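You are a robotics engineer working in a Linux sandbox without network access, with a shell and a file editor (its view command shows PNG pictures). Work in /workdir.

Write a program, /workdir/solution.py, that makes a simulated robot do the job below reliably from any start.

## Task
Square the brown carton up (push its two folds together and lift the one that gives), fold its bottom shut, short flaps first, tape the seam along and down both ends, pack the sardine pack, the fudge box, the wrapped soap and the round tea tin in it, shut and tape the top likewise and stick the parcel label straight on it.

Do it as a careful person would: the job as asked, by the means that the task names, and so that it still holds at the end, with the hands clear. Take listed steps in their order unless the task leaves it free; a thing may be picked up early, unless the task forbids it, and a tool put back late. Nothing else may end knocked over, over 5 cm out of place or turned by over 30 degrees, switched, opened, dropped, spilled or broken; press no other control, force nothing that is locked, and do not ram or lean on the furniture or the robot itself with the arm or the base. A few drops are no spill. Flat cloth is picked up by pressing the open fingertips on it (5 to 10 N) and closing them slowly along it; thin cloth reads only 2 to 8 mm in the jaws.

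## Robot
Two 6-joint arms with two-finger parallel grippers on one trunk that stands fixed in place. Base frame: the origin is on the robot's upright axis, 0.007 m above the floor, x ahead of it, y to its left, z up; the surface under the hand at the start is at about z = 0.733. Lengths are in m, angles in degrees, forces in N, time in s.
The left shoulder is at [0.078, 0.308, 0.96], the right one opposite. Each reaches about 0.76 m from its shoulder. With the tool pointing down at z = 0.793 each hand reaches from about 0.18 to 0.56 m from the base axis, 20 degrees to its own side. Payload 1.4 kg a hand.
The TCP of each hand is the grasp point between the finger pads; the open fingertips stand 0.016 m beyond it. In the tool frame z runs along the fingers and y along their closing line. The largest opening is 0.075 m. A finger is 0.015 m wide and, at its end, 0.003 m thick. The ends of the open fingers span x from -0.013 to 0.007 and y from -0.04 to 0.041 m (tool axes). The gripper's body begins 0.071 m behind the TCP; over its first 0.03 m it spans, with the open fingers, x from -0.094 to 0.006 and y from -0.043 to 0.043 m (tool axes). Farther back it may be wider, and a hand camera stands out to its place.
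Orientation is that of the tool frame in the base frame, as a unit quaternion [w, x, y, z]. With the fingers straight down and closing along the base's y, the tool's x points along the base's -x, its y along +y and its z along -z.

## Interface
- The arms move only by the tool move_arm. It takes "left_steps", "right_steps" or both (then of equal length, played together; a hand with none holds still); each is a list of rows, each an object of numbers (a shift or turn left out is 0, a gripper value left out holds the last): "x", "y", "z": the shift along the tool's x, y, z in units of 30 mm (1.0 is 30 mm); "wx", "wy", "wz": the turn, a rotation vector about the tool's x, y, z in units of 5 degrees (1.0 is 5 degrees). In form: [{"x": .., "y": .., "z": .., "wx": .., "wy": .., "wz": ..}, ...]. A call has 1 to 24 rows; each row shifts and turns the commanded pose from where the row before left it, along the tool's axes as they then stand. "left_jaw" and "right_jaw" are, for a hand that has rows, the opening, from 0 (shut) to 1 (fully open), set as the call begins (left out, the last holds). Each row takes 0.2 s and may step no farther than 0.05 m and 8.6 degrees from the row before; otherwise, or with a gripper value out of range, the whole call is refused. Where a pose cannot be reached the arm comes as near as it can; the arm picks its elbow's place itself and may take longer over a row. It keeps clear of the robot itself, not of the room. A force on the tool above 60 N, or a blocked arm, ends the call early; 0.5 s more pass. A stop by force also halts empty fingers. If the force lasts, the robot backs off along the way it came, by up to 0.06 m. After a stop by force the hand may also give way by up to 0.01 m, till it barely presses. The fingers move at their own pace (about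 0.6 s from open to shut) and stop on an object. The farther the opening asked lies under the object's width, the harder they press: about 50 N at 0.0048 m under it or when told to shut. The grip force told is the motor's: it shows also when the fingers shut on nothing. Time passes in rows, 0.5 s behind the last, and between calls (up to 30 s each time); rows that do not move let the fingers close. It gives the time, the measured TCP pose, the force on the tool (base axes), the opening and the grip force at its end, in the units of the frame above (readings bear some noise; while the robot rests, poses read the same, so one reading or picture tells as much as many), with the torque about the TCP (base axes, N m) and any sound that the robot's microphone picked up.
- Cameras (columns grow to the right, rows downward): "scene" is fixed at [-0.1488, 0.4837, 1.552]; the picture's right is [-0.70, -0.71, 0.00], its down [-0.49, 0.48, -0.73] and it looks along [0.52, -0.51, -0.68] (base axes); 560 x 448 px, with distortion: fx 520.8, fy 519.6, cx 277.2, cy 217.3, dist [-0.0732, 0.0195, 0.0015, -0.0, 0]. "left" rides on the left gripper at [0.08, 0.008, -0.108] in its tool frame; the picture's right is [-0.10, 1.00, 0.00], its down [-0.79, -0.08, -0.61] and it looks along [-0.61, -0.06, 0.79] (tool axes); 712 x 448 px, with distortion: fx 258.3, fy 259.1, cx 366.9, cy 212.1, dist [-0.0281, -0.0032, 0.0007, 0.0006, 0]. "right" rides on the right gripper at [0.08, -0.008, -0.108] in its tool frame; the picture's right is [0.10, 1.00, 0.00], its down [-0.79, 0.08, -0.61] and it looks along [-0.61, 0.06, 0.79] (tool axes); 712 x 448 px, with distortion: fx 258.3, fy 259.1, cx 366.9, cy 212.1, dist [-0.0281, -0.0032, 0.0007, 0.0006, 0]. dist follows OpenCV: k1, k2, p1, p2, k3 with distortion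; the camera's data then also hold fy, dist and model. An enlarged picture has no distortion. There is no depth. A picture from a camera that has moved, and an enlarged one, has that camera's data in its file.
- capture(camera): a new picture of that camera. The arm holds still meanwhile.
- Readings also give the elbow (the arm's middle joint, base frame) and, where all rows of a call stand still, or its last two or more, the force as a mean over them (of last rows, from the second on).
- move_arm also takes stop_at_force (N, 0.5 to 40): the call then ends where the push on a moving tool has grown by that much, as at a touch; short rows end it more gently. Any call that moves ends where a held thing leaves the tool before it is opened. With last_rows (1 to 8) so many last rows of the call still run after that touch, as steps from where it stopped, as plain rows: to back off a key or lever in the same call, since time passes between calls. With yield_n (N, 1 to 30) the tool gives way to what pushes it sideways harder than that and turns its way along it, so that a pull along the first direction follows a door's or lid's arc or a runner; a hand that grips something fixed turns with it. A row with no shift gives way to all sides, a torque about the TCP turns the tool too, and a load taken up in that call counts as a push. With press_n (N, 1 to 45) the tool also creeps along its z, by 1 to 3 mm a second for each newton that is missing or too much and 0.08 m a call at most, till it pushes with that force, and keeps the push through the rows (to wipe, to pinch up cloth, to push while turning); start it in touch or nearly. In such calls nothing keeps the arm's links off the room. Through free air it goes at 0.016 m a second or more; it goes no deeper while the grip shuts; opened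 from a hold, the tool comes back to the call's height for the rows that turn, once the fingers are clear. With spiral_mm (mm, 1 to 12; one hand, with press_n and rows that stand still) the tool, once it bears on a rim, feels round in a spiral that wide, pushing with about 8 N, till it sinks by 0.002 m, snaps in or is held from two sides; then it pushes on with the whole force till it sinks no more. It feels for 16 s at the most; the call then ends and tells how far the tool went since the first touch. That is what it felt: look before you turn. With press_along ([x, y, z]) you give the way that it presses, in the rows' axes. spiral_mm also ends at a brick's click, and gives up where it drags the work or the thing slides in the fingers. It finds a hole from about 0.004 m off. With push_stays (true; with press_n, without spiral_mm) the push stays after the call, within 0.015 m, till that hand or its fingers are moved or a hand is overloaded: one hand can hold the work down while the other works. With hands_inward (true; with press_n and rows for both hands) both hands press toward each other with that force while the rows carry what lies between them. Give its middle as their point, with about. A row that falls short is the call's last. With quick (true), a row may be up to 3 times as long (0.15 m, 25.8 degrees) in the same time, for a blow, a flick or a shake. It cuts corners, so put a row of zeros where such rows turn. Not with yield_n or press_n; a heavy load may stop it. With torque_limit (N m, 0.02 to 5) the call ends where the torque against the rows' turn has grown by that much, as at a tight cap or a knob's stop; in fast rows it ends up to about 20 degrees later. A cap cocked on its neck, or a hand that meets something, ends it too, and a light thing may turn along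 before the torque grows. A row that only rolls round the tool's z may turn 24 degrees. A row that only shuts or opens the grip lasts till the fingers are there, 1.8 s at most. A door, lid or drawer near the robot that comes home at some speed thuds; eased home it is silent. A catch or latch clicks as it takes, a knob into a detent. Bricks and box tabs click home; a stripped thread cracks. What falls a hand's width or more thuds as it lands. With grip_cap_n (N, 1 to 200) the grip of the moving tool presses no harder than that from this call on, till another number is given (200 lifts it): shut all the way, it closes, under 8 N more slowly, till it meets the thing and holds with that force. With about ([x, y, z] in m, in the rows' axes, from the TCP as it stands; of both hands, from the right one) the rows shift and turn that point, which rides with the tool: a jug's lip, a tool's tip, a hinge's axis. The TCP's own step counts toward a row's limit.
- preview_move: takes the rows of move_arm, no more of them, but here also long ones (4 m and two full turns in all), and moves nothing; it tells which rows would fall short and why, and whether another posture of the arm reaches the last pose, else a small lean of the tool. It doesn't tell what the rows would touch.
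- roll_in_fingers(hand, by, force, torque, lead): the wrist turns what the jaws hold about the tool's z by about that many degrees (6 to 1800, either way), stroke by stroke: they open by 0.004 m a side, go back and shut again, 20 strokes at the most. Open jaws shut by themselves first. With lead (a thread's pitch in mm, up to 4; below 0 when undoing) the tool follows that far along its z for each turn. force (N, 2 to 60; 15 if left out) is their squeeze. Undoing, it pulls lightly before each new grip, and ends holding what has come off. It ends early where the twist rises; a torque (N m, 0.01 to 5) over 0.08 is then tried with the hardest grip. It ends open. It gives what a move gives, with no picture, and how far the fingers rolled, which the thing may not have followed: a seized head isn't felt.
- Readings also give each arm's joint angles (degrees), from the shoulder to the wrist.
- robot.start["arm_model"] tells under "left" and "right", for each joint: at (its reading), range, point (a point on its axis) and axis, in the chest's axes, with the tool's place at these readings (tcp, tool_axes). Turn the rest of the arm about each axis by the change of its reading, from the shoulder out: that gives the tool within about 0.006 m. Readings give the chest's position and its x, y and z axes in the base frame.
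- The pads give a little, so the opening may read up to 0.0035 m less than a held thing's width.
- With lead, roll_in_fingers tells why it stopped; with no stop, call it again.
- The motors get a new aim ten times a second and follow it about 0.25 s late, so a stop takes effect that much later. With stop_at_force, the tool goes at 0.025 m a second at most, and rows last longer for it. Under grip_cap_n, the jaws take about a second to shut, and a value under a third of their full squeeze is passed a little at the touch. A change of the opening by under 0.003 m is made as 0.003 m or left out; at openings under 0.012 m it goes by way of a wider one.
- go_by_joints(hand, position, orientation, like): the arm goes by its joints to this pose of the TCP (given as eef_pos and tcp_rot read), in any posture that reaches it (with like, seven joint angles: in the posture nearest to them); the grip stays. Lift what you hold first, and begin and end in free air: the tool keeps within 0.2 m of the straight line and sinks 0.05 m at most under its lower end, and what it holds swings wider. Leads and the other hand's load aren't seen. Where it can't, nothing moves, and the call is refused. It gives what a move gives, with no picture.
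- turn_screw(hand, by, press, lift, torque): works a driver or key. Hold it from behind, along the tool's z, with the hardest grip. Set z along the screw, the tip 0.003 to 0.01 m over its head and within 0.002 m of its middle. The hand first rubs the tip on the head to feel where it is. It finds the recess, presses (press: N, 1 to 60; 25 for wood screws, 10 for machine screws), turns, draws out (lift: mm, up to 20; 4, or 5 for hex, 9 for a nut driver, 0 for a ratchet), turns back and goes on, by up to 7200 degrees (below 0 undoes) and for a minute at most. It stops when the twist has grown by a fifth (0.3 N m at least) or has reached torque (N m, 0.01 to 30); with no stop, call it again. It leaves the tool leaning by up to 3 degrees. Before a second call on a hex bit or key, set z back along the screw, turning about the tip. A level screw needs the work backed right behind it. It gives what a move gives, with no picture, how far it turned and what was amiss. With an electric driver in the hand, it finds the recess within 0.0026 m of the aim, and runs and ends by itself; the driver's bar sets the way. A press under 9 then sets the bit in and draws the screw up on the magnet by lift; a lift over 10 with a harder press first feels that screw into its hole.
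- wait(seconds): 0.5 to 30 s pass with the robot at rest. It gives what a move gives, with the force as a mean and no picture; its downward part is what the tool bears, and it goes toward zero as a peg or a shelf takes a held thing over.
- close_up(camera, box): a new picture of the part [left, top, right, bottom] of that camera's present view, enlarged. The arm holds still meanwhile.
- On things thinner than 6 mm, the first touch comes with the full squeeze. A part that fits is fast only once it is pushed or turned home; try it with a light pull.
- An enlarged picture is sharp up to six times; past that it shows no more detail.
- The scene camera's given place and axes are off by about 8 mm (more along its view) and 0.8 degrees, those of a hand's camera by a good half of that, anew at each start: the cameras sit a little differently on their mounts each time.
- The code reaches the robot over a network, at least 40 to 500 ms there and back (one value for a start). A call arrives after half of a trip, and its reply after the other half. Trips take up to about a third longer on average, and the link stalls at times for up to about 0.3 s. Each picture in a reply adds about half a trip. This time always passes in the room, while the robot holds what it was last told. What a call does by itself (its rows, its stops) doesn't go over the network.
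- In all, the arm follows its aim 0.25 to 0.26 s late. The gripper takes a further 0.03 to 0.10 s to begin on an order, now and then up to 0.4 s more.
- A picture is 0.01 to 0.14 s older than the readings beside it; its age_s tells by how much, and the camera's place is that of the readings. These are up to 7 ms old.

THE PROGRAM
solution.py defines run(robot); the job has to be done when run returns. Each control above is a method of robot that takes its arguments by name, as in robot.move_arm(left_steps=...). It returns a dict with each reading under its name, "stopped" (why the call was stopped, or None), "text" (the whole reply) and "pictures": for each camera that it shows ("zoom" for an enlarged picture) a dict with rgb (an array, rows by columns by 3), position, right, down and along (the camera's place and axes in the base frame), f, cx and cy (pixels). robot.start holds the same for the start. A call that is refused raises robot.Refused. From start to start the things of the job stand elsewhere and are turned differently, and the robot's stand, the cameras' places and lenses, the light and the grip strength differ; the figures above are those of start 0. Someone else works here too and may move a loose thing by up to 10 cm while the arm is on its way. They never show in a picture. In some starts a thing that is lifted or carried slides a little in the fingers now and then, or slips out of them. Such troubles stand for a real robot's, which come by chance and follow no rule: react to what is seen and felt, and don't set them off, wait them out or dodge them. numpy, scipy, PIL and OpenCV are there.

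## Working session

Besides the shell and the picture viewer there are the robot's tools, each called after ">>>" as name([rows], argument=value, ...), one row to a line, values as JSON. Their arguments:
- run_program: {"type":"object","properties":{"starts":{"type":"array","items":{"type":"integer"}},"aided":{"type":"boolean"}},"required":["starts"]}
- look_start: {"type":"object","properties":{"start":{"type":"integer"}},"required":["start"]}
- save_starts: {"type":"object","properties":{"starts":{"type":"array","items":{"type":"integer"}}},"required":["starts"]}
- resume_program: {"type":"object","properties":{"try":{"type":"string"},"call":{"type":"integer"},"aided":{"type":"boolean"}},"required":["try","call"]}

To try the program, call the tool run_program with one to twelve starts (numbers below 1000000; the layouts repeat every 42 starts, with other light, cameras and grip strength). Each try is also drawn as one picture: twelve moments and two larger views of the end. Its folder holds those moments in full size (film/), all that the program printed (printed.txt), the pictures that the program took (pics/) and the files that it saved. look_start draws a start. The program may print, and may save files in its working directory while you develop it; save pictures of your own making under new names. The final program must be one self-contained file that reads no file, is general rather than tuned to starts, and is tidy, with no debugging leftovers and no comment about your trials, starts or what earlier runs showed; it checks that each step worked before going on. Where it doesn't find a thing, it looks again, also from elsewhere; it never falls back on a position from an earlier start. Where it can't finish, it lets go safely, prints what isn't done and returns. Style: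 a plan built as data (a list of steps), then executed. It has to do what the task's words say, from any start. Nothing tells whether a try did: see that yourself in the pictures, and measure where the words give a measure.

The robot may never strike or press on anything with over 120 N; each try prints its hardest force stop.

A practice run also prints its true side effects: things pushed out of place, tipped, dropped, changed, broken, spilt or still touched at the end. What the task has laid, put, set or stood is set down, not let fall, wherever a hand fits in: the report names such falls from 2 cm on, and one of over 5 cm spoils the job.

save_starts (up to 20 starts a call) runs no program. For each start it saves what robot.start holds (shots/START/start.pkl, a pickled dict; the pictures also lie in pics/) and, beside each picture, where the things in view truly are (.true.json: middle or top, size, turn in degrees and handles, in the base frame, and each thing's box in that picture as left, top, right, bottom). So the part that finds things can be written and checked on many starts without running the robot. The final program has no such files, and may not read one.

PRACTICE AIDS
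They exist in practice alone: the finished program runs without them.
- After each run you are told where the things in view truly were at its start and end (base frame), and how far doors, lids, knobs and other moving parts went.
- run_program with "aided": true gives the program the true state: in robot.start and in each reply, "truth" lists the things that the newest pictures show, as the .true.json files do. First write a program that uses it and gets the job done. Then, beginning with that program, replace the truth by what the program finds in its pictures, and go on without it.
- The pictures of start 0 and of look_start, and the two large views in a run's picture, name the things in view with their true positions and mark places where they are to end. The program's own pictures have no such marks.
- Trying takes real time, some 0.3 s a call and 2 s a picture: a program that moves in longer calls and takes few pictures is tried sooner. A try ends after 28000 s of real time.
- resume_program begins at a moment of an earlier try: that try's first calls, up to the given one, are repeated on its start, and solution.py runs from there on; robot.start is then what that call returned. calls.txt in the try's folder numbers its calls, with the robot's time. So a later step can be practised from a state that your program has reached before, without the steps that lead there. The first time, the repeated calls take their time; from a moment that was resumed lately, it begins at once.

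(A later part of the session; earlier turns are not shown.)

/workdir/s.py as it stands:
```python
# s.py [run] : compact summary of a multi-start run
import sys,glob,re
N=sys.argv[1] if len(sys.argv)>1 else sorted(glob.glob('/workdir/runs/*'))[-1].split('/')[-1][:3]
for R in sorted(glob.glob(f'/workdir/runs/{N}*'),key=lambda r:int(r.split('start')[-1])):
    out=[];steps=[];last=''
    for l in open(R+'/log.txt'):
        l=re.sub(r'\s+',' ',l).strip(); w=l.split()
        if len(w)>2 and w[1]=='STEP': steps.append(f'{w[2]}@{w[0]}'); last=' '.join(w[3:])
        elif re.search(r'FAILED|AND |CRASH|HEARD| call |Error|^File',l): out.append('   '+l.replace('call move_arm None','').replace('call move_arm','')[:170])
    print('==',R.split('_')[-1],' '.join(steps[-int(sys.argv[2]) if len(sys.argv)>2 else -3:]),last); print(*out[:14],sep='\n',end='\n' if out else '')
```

```bash
cd /workdir; ps aux --sort=-%cpu | head -5; free -m; cat t/nd_all.txt | tail -50; python3 s.py 129
```

```text
USER       PID %CPU %MEM    VSZ   RSS TTY      STAT START   TIME COMMAND
root         1  1.1  0.3  66700 14648 ?        S<Ll Jan04   5:56 /process_api --firecracker-init --addr 0.0.0.0:2024 --max-ws-buffer-size 32768 --block-local-connections --log-vsock-port 5002 --control-vsock-port 5001 --listen-vsock-port 2024 --tcp-readiness-only --auth-required
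root     13625  0.9  0.0      0     0 ?        I    04:32   0:38 [kdamond.0]
root     25947  0.0  0.0      0     0 ?        I    05:10   0:01 [kworker/1:1-cgroup_pidlist_destroy]
               total        used        free      shared  buff/cache   available
Mem:            3984         400        2674          13        1172        3584
Swap:              0           0           0
0 ['380 -283 88', '380 -310 83', '377 -280 83'] [0.0, 0.9, 0.8, 0.1, 2.6] [] with goods [np.float64(1.5), np.float64(0.8)] ['put fudge box ((r 0.1)) [250 0 750]', 'put tea tin ((l 0)) [325 50 754]', 'opening spot [0.43 -0.24 80] True'] moved 2 [] cpu 52
1 [] [1.6, 0.8, 1.2, 0.1, 1.1] [] with goods [np.float64(0.8), np.float64(1.2)] ['put wrapped soap ((r 0)) [325 50 755]', 'put tea tin ((l 0)) [275 -25 762]', 'opening spot [0.43 -0.24 80] False'] moved 2 [] cpu 4
2 ['275 -355 73', '314 -279 87', '327 -364 73', '357 -305 94', '357 -305 94', '357 -305 94'] [0.0, 0.1, 2.1, 0.4, 14.3] [('margin', 14, 'lack', array([1.7, 0.6, 1.3, 1.3, 1.2, 1.2, 1.2, 0. ]), 'q', array([-89.,  24.,  58., -74.,  22.,  64.]))] with goods [np.float64(0.5), np.float64(2.1)] ['put fudge box ((l 0)) [300 0 759]', 'put wrapped soap ((l 0.1)) [450 125 755]', 'opening spot [0.43 -0.24 80] True', 'opening spot [0.43 -0.24 80] True', 'opening spot [0.43 -0.24 80] True'] moved 2 [] cpu 78
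3 ['319 -367 97', '341 -430 77', '362 -337 77'] [0.0, 0.8, 1.1, 0.3, 1.4] [] with goods [np.float64(0.9), np.float64(1.1)] ['put fudge box ((r 0)) [425 25 759]', 'put wrapped soap ((l 0)) [275 25 756]', 'opening spot [0.43 -0.24 80] True'] moved 2 [] cpu 18
4 [] [0.0, 0.4, 1.1, 0.1, 1.4] [] with goods [np.float64(0.4), np.float64(1.1)] ['put wrapped soap ((l 0.1)) [375 125 767]', 'opening spot [0.43 -0.24 80] False'] moved 1 [] cpu 3
5 ['534 -315 73', '521 -339 77', '429 -318 77', '435 -289 77'] [0.0, 0.2, 0.5, 0.1, 2.2] [] with goods [np.float64(0.4), np.float64(0.5)] ['put fudge box ((l 0)) [375 50 763]', 'opening spot [0.43 -0.24 80] True'] moved 1 [] cpu 58
6 [] [0.0, 0.6, 1.0, 0.2, 0.9] [] with goods [np.float64(0.6), np.float64(1.0)] ['put wrapped soap ((l 0.1)) [425 75 762]', 'opening spot [0.43 -0.24 80] False'] moved 1 [] cpu 3
7 ['450 -413 81', '447 -353 81', '446 -332 88'] [0.0, 1.2, 1.7, 0.2, 1.7] [] with goods [np.float64(1.2), np.float64(1.7)] ['put fudge box ((r 0)) [350 25 753]', 'put wrapped soap ((r 0.1)) [250 -475 751]', 'put tea tin ((r 0)) [225 -600 757]', 'opening spot [0.43 -0.24 80] True'] moved 3 [] cpu 13
8 ['325 -294 85', '337 -293 92', '340 -307 85', '347 -281 81'] [0.8, 1.6, 1.1, 0.2, 1.9] [] with goods [np.float64(1.9), np.float64(1.1)] ['put fudge box ((l 0)) [300 75 767]', 'put tea tin ((r 0)) [225 -25 768]', 'opening spot [0.43 -0.24 80] True'] moved 2 [] cpu 48
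9 ['424 -111 81', '428 -206 81'] [0.0, 0.5, 0.5, 0.1, 1.6] [] with goods [np.float64(0.5), np.float64(0.5)] ['opening spot [0.43 -0.24 80] True'] moved 0 [] cpu 6
10 ['516 -232 125', '481 -199 102'] [0.0, 0.9, 1.3, 0.3, 1.7] [] with goods [np.float64(1.1), np.float64(1.3)] ['put tea tin ((l 0)) [275 0 758]', 'opening spot [0.43 -0.24 80] True'] moved 1 [] cpu 8
11 [] [0.0, 0.4, 0.7, 0.3, 1.9] [] with goods [np.float64(1.1), np.float64(0.7)] ['opening spot [0.43 -0.24 80] False'] moved 0 [] cpu 3
12 [] [0.0, 0.4, 2.3, 0.8, 1.2] [] with goods [np.float64(0.4), np.float64(2.3)] ['put fudge box ((l 0)) [275 0 756]', 'opening spot [0.43 -0.24 80] False'] moved 1 [] cpu 3
13 ['469 -271 70', '424 -255 82'] [0.0, 0.2, 0.5, 0.1, 1.4] [] with goods [np.float64(0.4), np.float64(0.5)] ['put tea tin ((l 0)) [425 75 756]', 'opening spot [0.43 -0.24 80] True'] moved 1 [] cpu 15
14 [] [0.0, 0.1, 0.8, 0.2, 1.9] [] with goods [np.float64(0.6), np.float64(0.8)] ['opening spot [0.43 -0.24 80] False'] moved 0 [] cpu 2
15 [] [0.0, 0.2, 1.4, 0.3, 1.1] [] with goods [np.float64(0.2), np.float64(1.4)] ['opening spot [0.43 -0.24 80] False', 'put tea tin ((l 0)) [275 100 759]'] moved 1 [] cpu 3
16 [] [0.0, 1.7, 0.5, 0.0, 1.3] [] with goods [np.float64(1.7), np.float64(0.5)] ['opening spot [0.43 -0.24 80] False', 'put fudge box ((l 0)) [350 50 754]', 'put tea tin ((l 0)) [375 150 754]'] moved 2 [] cpu 3
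17 ['368 -367 87', '391 -275 87'] [0.0, 1.0, 0.9, 0.1, 1.7] [] with goods [np.float64(1.0), np.float64(0.9)] ['put fudge box ((l 0)) [350 25 768]', 'opening spot [0.43 -0.24 80] True', 'put fudge box ((l 0)) [425 200 768]', 'put tea tin ((l 0)) [275 0 767]'] moved 3 [] cpu 7
18 ['376 -257 117', '357 -272 97', '354 -262 90', '377 -262 84'] [0.0, 1.6, 1.3, 0.1, 1.4] [] with goods [np.float64(1.6), np.float64(1.3)] ['opening spot [0.43 -0.24 80] True', 'put fudge box ((l 0)) [375 200 767]', 'put tea tin ((l 0.2)) [250 100 768]'] moved 2 [] cpu 21
19 ['392 -223 71', '385 -277 79'] [0.0, 0.3, 0.8, 0.1, 1.5] [] with goods [np.float64(0.3), np.float64(0.8)] ['opening spot [0.43 -0.24 80] True'] moved 0 [] cpu 29
20 ['340 -195 117', '412 -139 107', '426 -184 85'] [0.0, 0.5, 1.5, 0.1, 1.8] [] with goods [np.float64(0.5), np.float64(1.5)] ['put tape gun ((r 0)) [376 -571 775]', 'opening spot [0.43 -0.24 80] True'] moved 1 [] cpu 25
21 ['336 -328 92', '346 -369 79', '357 -341 79', '383 -351 75'] [0.0, 1.7, 1.0, 0.2, 1.4] [] with goods [np.float64(1.7), np.float64(1.0)] ['put fudge box ((r 0.3)) [225 0 750]', 'put tea tin ((l 0.7)) [275 -25 751]', 'opening spot [0.43 -0.24 80] True'] moved 2 [] cpu 67
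22 [] [0.0, 0.1, 1.4, 0.1, 1.7] [] with goods [np.float64(0.6), np.float64(1.4)] ['opening spot [0.43 -0.24 80] False'] moved 0 [] cpu 3
23 [] [0.0, 0.5, 1.5, 0.2, 1.7] [] with goods [np.float64(1.1), np.float64(1.5)] ['put tea tin ((l 0.1)) [275 75 762]', 'opening spot [0.43 -0.24 80] False'] moved 1 [] cpu 3
24 ['243 -445 55', '298 -469 77', '297 -511 64', '313 -489 68', '309 -510 61', '315 -490 68', '311 -510 61', '317 -490 68', '314 -511 61', '314 -511 61', '332 -516 68', '336 -489 73', '334 -516 68'] [0.0, 2.3, 2.9, 1.6, 3.0] [] with goods [np.float64(2.3), np.float64(2.9)] ['put fudge box ((r 0.5)) [300 0 753]', 'put wrapped soap ((r 0)) [450 -75 750]', 'put tea tin ((r 0)) [450 25 755]', 'opening spot [0.34 -0.46 60] True', 'put tape gun ((r 0)) [-33 -754 764]', 'opening spot [0.35 -0.48 68] True'] moved 4 [] cpu 336
25 ['524 -430 86', '528 -370 86'] [0.0, 2.0, 2.4, 1.6, 4.1] [('margin', 8, 'lack', array([0. , 0.6, 0.7, 0.7, 0.7, 0.7, 0.7, 0. ]), 'q', array([-58.,  43.,  29., -68., -16.,  80.]))] with goods [np.float64(2.0), np.float64(2.4)] ['put fudge box ((r 0)) [300 -525 756]', 'put wrapped soap ((l 0)) [450 50 752]', 'put tea tin ((r 0.1)) [350 -450 756]', 'opening spot [0.43 -0.24 80] True'] moved 3 [] cpu 28
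26 ['543 -315 132', '504 -286 109', '469 -229 89'] [0.0, 0.2, 0.5, 0.1, 1.8] [] with goods [np.float64(0.4), np.float64(0.5)] ['put fudge box ((r 0)) [350 25 756]', 'opening spot [0.43 -0.24 80] True'] moved 1 [] cpu 16
27 ['475 -278 98', '428 -285 75'] [0.0, 1.4, 0.6, 0.1, 1.5] [] with goods [np.float64(1.4), np.float64(0.6)] ['put tape gun ((r 0)) [364 -659 779]', 'opening spot [0.43 -0.24 80] True'] moved 1 [] cpu 12
28 ['405 -195 113', '443 -250 92', '437 -229 79'] [0.0, 0.8, 0.5, 0.1, 1.5] [] with goods [np.float64(1.2), np.float64(0.5)] ['opening spot [0.43 -0.24 80] True'] moved 0 [] cpu 15
29 ['411 -215 105', '427 -247 84'] [0.0, 0.3, 1.5, 0.1, 1.4] [] with goods [np.float64(0.3), np.float64(1.5)] ['opening spot [0.43 -0.24 80] True'] moved 0 [] cpu 10
30 ['470 -370 115', '419 -300 101', '419 -258 88'] [0.0, 0.2, 0.6, 0.1, 1.4] [] with goods [np.float64(0.2), np.float64(0.6)] ['put fudge box ((l 0)) [325 25 753]', 'put wrapped soap ((l 0)) [425 100 748]', 'put tea tin ((l 0)) [500 150 754]', 'opening spot [0.43 -0.24 80] True'] moved 3 [] cpu 11
31 [] [0.0, 0.1, 1.5, 0.1, 2.0] [] with goods [np.float64(0.8), np.float64(1.5)] ['opening spot [0.43 -0.24 80] False'] moved 0 [] cpu 3
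32 ['475 -165 115', '496 -194 93'] [0.0, 1.4, 0.5, 0.2, 1.5] [] with goods [np.float64(1.5), np.float64(0.5)] ['opening spot [0.43 -0.24 80] True'] moved 0 [] cpu 7
33 ['474 -411 97', '462 -326 84'] [0.0, 0.5, 1.2, 0.1, 1.0] [] with goods [np.float64(0.5), np.float64(1.2)] ['put fudge box ((l 0)) [325 50 755]', 'put tea tin ((r 0.1)) [300 -25 756]', 'opening spot [0.43 -0.24 80] True'] moved 2 [] cpu 6
34 ['394 -335 95', '391 -305 80'] [0.0, 0.1, 0.6, 0.1, 1.4] [] with goods [np.float64(0.1), np.float64(0.6)] ['put tape gun ((r 0)) [316 -722 761]', 'put fudge box ((l 0)) [350 50 751]', 'put tea tin ((l 0)) [450 50 750]', 'opening spot [0.43 -0.24 80] True'] moved 3 [] cpu 9
35 [] [0.0, 0.4, 1.2, 0.2, 2.2] [] with goods [np.float64(0.4), np.float64(1.2)] ['put wrapped soap ((l 0)) [400 75 761]', 'put tea tin ((l 0)) [375 0 765]', 'opening spot [0.43 -0.24 80] False'] moved 2 [] cpu 4
36 ['498 -181 113', '478 -152 91'] [0.0, 0.9, 0.5, 0.1, 1.7] [] with goods [np.float64(1.5), np.float64(0.5)] ['opening spot [0.43 -0.24 80] True'] moved 0 [] cpu 7
37 [] [0.0, 0.1, 2.1, 0.2, 1.5] [] with goods [np.float64(0.1), np.float64(2.1)] ['opening spot [0.43 -0.24 80] False', 'put tea tin ((l 0.1)) [300 100 759]'] moved 1 [] cpu 3
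38 ['432 -314 81', '431 -292 67'] [0.0, 0.8, 0.5, 0.1, 1.9] [] with goods [np.float64(0.8), np.float64(0.5)] ['put fudge box ((r 0.1)) [400 75 764]', 'put tea tin ((l 0.1)) [500 100 764]', 'opening spot [0.43 -0.24 80] True'] moved 2 [] cpu 20
39 ['398 -279 58'] [2.6, 1.0, 1.4, 0.0, 1.3] [] with goods [np.float64(1.0), np.float64(1.4)] ['put tea tin ((l 0)) [400 75 752]', 'opening spot [0.43 -0.24 80] True'] moved 1 [] cpu 8
40 ['333 -387 82', '352 -330 82', '359 -310 75'] [0.3, 1.5, 0.9, 0.2, 1.4] [] with goods [np.float64(1.5), np.float64(0.9)] ['put fudge box ((r 0)) [300 25 769]', 'put wrapped soap ((r 0.5)) [225 -50 764]', 'put tea tin ((r 0.3)) [500 -500 770]', 'opening spot [0.43 -0.24 80] True'] moved 3 [] cpu 10
41 ['430 -227 -174', '449 -288 164', '461 -242 141', '417 -281 119', '376 -305 97', '370 -263 84'] [0.0, 1.2, 0.7, 0.1, 1.9] [] with goods [np.float64(1.7), np.float64(0.7)] ['opening spot [0.43 -0.24 80] True'] moved 0 [] cpu 52
== start42 25@1416 26@1453 27@1527 press_label | sim 2973 wall 4278 cpu 322
   474 FAILED set_for_taping the carton is not where it was put (set_for_taping:74 set_handy:90 shift:83)
   810  stopped in row 6 (right hand): the held thing left the tool; the commanded pose is now the measured one ()
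   810 FAILED pack stopped in row 6 (right hand): the held thing left the tool; the commanded pose is now the measured one (pack:82 take:127 move:182 play:159)
== start44 25@1689 26@1730 27@1805 press_label | sim 2902 wall 4486 cpu 353
   677 FAILED tape the tape gun's roller left its way (tape:143 lay_tape:101 roll:94)
   1117  (the right forearm leant on something, up to 7 N)
   1118  (the right forearm leant on something, up to 7 N)
   1119  (the right forearm leant on something, up to 6 N)
   1245 FAILED fold_short the short flaps sprang back too far (fold_short:181)
   1501 FAILED tape the right hand was held up (tape:133 lay_tape:101 roll:89 creep:187 move:182 play:169)
== start46 25@1173 26@1211 27@1286 press_label | sim 2412 wall 3677 cpu 237
== start47 4@246 4@322 5@390 square | sim 936 wall 1755 cpu 193
   299 FAILED square the carton did not stay square (square:430)
   407 FAILED crease_short the right hand was held up (crease_short:155 creep:187 move:182 play:169)
   440 FAILED crease_short the right hand was held up (crease_short:155 creep:187 move:182 play:169)
   472 FAILED crease_short the right hand was held up (crease_short:155 creep:187 move:182 play:169)
   505 FAILED crease_short the right hand was held up (crease_short:155 creep:187 move:182 play:169)
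   536 FAILED crease_short the right hand was held up (crease_short:155 creep:187 move:182 play:169)
   567 FAILED crease_short the right hand was held up (crease_short:155 creep:187 move:182 play:169)
== start48 25@1422 26@1461 27@1535 press_label | sim 1969 wall 3329 cpu 256
   494  stopped in row 4 (right hand): the held thing left the tool; the commanded pose is now the measured one ()
   494 FAILED tape stopped in row 4 (right hand): the held thing left the tool; the commanded pose is now the measured one (tape:122 come_to:184 go:183 play:159)
== start49 25@1281 26@1320 27@1396 press_label | sim 2409 wall 3780 cpu 248
== start50 25@1292 26@1330 27@1407 press_label | sim 2443 wall 3794 cpu 291
== start55 25@1277 26@1316 27@1391 press_label | sim 2330 wall 3745 cpu 263
== start61 25@1500 26@1536 27@1613 press_label | sim 2869 wall 4242 cpu 348
   191 FAILED open_up the carton was moved (open_up:381 stand:365 pinch:316 check_still:161)
   588  stopped in row 7 (right hand): the held thing left the tool; the commanded pose is now the measured one ()
   588 FAILED tape stopped in row 7 (right hand): the held thing left the tool; the commanded pose is now the measured one (tape:122 come_to:184 go:183 play:159)
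   622  stopped in row 8 (right hand): the held thing left the tool; the commanded pose is now the measured one ()
   622 FAILED tape stopped in row 8 (right hand): the held thing left the tool; the commanded pose is now the measured one (tape:118 take_gun:136 take:127 move:182 play:159)
   657  stopped in row 8 (right hand): the held thing left the tool; the commanded pose is now the measured one ()
   657 FAILED tape stopped in row 8 (right hand): the held thing left the tool; the commanded pose is now the measured one (tape:118 take_gun:136 take:127 move:182 play:159)
   1203  (the right forearm leant on something, up to 5 N)
   1204  (the right forearm leant on something, up to 5 N)
   1205  (the right forearm leant on something, up to 5 N)
   1206  (the right forearm leant on something, up to 5 N)
   1207  (the right forearm leant on something, up to 5 N)
== start108 10@1051 10@1088 10@1230 set_for_taping | sim 2236 wall 3689 cpu 478
   280 FAILED open_up the right hand lacks reach or room (open_up:379 break_open:236 come_to:182)
   312  stopped in row 3 (right hand): the held thing left the tool; the commanded pose is now the measured one ()
   312 FAILED clear_fold stopped in row 3 (right hand): the held thing left the tool; the commanded pose is now the measured one (clear_fold:122 move_gun:107 put:140 come_to
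   408  (left hand out of reach, approached as far as the arm can: row 7 (row 7: the arm would meet the robot's body; short by 0.005 m and 2.0 degrees))
   409 FAILED open_up a pose was out of reach (open_up:381 stand:365 pinch:315 come_to:184 go:183 play:165)
   803  stopped in row 7 (right hand): the held thing left the tool; the commanded pose is now the measured one ()
   803 FAILED tape stopped in row 7 (right hand): the held thing left the tool; the commanded pose is now the measured one (tape:118 take_gun:136 take:127 move:182 play:159)
   987 FAILED tape the tape gun's roller left its way (tape:143 lay_tape:101 roll:94)
   1064  stopped in row 7 (right hand): the held thing left the tool; the commanded pose is now the measured one ()
   1064 FAILED tape stopped in row 7 (right hand): the held thing left the tool; the commanded pose is now the measured one (tape:118 take_gun:136 take:127 move:182 play:159
   1164 FAILED tape the left hand lacks reach or room (tape:138 come_to:182)
   1272 FAILED tape the long flaps did not go down (tape:128)
== start110 25@1467 26@1508 27@1583 press_label | sim 2749 wall 4238 cpu 295
== start151 1@48 2@51 3@150 lay_handy | sim 260 wall 450 cpu 49
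```

```bash
cd /workdir; ls runs/129_start151; tail -30 runs/129_start151/log.txt | cut -c1-220; tail -5 runs/129_start151/calls.txt | cut -c1-300; cat runs/129_start151/printed.txt | tail; dmesg 2>/dev/null | tail -5
```

```text
calls.txt
ck0048.pkl
ck0051.pkl
ck0150.pkl
film
film.png
log.txt
o005_001_carton.jpg
o005_002_leaflet.jpg
o045_003_carton.jpg
o045_004_carton.jpg
o045_005_carton.jpg
o045_006_carton.jpg
o045_007_carton.jpg
o045_008_carton.jpg
o045_009_carton.jpg
o045_010_carton.jpg
o045_011_carton.jpg
o045_012_carton.jpg
o045_013_carton.jpg
o045_014_carton.jpg
o045_015_carton.jpg
o045_016_carton.jpg
o045_017_carton.jpg
o045_018_carton.jpg
o045_019_carton.jpg
o045_020_carton.jpg
o045_021_carton.jpg
o045_022_carton.jpg
o045_023_carton.jpg
o045_024_carton.jpg
o045_025_feeder.jpg
o045_026_tapegun.jpg
o048_027_tapegun.jpg
o048_028_sardinepack.jpg
o048_029_fudgebox.jpg
o048_030_wrappedsoap.jpg
o048_031_teatin.jpg
o060_032_fudgebox.jpg
o067_033_fudgebox.jpg
o077_034_fudgebox.jpg
o083_035_wrappedsoap.jpg
o091_036_wrappedsoap.jpg
o101_037_wrappedsoap.jpg
o108_038_teatin.jpg
o116_039_teatin.jpg
o125_040_teatin.jpg
o131_041_carton.jpg
o150_042_carton.jpg
o156_043_carton.jpg
o164_044_carton.jpg
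pics
printed.txt
read.txt
shot003.pkl
shot004.pkl
shot005.pkl
shot006.pkl
shot008.pkl
shot010.pkl
shot012.pkl
shot014.pkl
shot017.pkl
shot019.pkl
shot021.pkl
shot023.pkl
shot027.pkl
shot029.pkl
shot031.pkl
shot033.pkl
shot036.pkl
shot038.pkl
shot040.pkl
shot042.pkl
shot044.pkl
shot045.pkl
shot047.pkl
shot048.pkl
shot049.pkl
shot050.pkl
shot051.pkl
shot052.pkl
shot053.pkl
shot054.pkl
shot059.pkl
shot060.pkl
shot065.pkl
shot066.pkl
shot067.pkl
shot076.pkl
shot077.pkl
shot082.pkl
shot083.pkl
shot089.pkl
shot090.pkl
shot091.pkl
shot100.pkl
shot101.pkl
shot107.pkl
shot108.pkl
shot114.pkl
shot115.pkl
shot116.pkl
shot124.pkl
shot125.pkl
shot129.pkl
shot130.pkl
shot131.pkl
shot148.pkl
shot149.pkl
shot150.pkl
shot151.pkl
shot152.pkl
shot153.pkl
shot154.pkl
shot155.pkl
shot156.pkl
shot162.pkl
shot163.pkl
shot164.pkl
solution.py
116    held tea tin 0.873 43 [3 -1 -5] [0 1 0] (ERR [-0 -0 4])
116    put tea tin ((r 0.1)) [350 -450 755]
119      down 16 [2 -0 2] [0 0 1]
120      down 0 [3 -1 -1] [0 -0 -3]
125   seen tea tin 0.73/0.75 76 [351 -450 20] -131 ERR [-1 -5 3] 0 [-0.08]
128    opening spot [0.43 -0.24 80] True
131   seen carton 0.81/0.81 443 [531 -351 88] yaw 86 roll 90 pitch 0 c 3 top [-0 0 -0 0] bot [-2 0 1 -0] ERR [-3 -5 2] 0.1 [1 -0 0 -0 0 -2 0 1 -0]
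131    opening cost 6.6
131    nudge [4.66] 1.36 right 0.642 [535 -292] 86.1
135    table felt (([5 -2 2] [1 -0 -4]))
138      push 3 [-0 -1 1] [0 0 -1]
139      push 5 [-0 10 -1] [1 1 -2]
141      push 5 [-0 17 -1] [1 2 -1]
143      push 5 [1 22 -1] [1 2 -2]
145      push 5 [2 25 -1] [2 3 -1]
150   seen carton 0.81/0.81 405 [535 -320 88] yaw 85 roll 90 pitch 1 c 4 top [-0 0 0 0] bot [-1 1 1 -0] ERR [-3 -4 1] 0.2 [2 -0 0 0 0 -1 1 1 -0]
150    opening cost 8.79
150    nudge [4.2] 2.78 right 0.443 [534 -322] 91.6
150 STEP 3 lay_handy | sim 260 wall 450 cpu 49
156   seen carton 0.81/0.81 408 [536 -321 87] yaw 85 roll 90 pitch 1 c 4 top [-0 0 -0 2] bot [-1 1 3 0] ERR [-3 -5 1] 0.2 [2 -0 0 -0 2 -1 1 3 0]
156    folds ((left 3.01 margin 19 lack [0 0.5 0.5 0.5 0.5 0.5 0.5 0.5 0.5 0.5 0] q [-43 63 -20 -5 -2 -59]) (right 3.57 margin 5 lack [0 0 0 0 0 0 0 0 0 0 0] q [-47 73 -55 67 35 -51]))
164   seen carton 0.83/0.83 272 [535 -320 88] yaw 85 roll 90 pitch 0 c 2 top [1 0 -0 0] bot [-2 0 3 -1] ERR [-3 -4 1] 0.4 [0 1 0 -0 0 -2 0 3 -1]
166    table felt (([3 -2 0] [1 -1 -4]) ([3 1 1] [1 -0 -4]))
177     (2 11.9 405 (([114 27 11] [0 -13 -3]) ([-291 41 6] [1 10 -1]))) TRUE [537 -324 87] yaw 86 roll 90 pitch 0 c 2 top [0 0 -0 0] bot [0 0 -0 0]
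178      strain left:(116 20) right:(110 23) 3
178     (3 17 403 (([112 28 13] [-1 -17 -3]) ([-288 43 22] [1 15 -1]))) TRUE [536 -324 86] yaw 86 roll 90 pitch 0 c 7 top [0 0 -0 0] bot [0 0 -0 0]
179      strain left:(87 14) right:(102 21) 3
179     (4 16.5 399 (([113 28 12] [-0 -16 -3]) ([-280 45 55] [1 15 -3]))) TRUE [535 -324 86] yaw 86 roll 90 pitch 0 c 19 top [0 0 -0 0] bot [0 0 -0 0]
180     (5 12 389 (([115 27 9] [0 -11 -3]) ([-265 46 92] [1 10 -4]))) TRUE [535 -324 86] yaw 86 roll 90 pitch 0 c 33 top [0 0 -0 0] bot [0 0 -0 0]
181     (6 8 368 (([118 27 7] [1 -5 -3]) ([-230 47 132] [1 6 -4]))) TRUE [535 -324 86] yaw 86 roll 90 pitch 0 c 51 top [0 0 -0 0] bot [0 0 -0 0]
178 305.8 s move_arm
179 307.1 s move_arm
180 308.6 s move_arm
181 310.5 s move_arm
182 311.9 s move_arm
```

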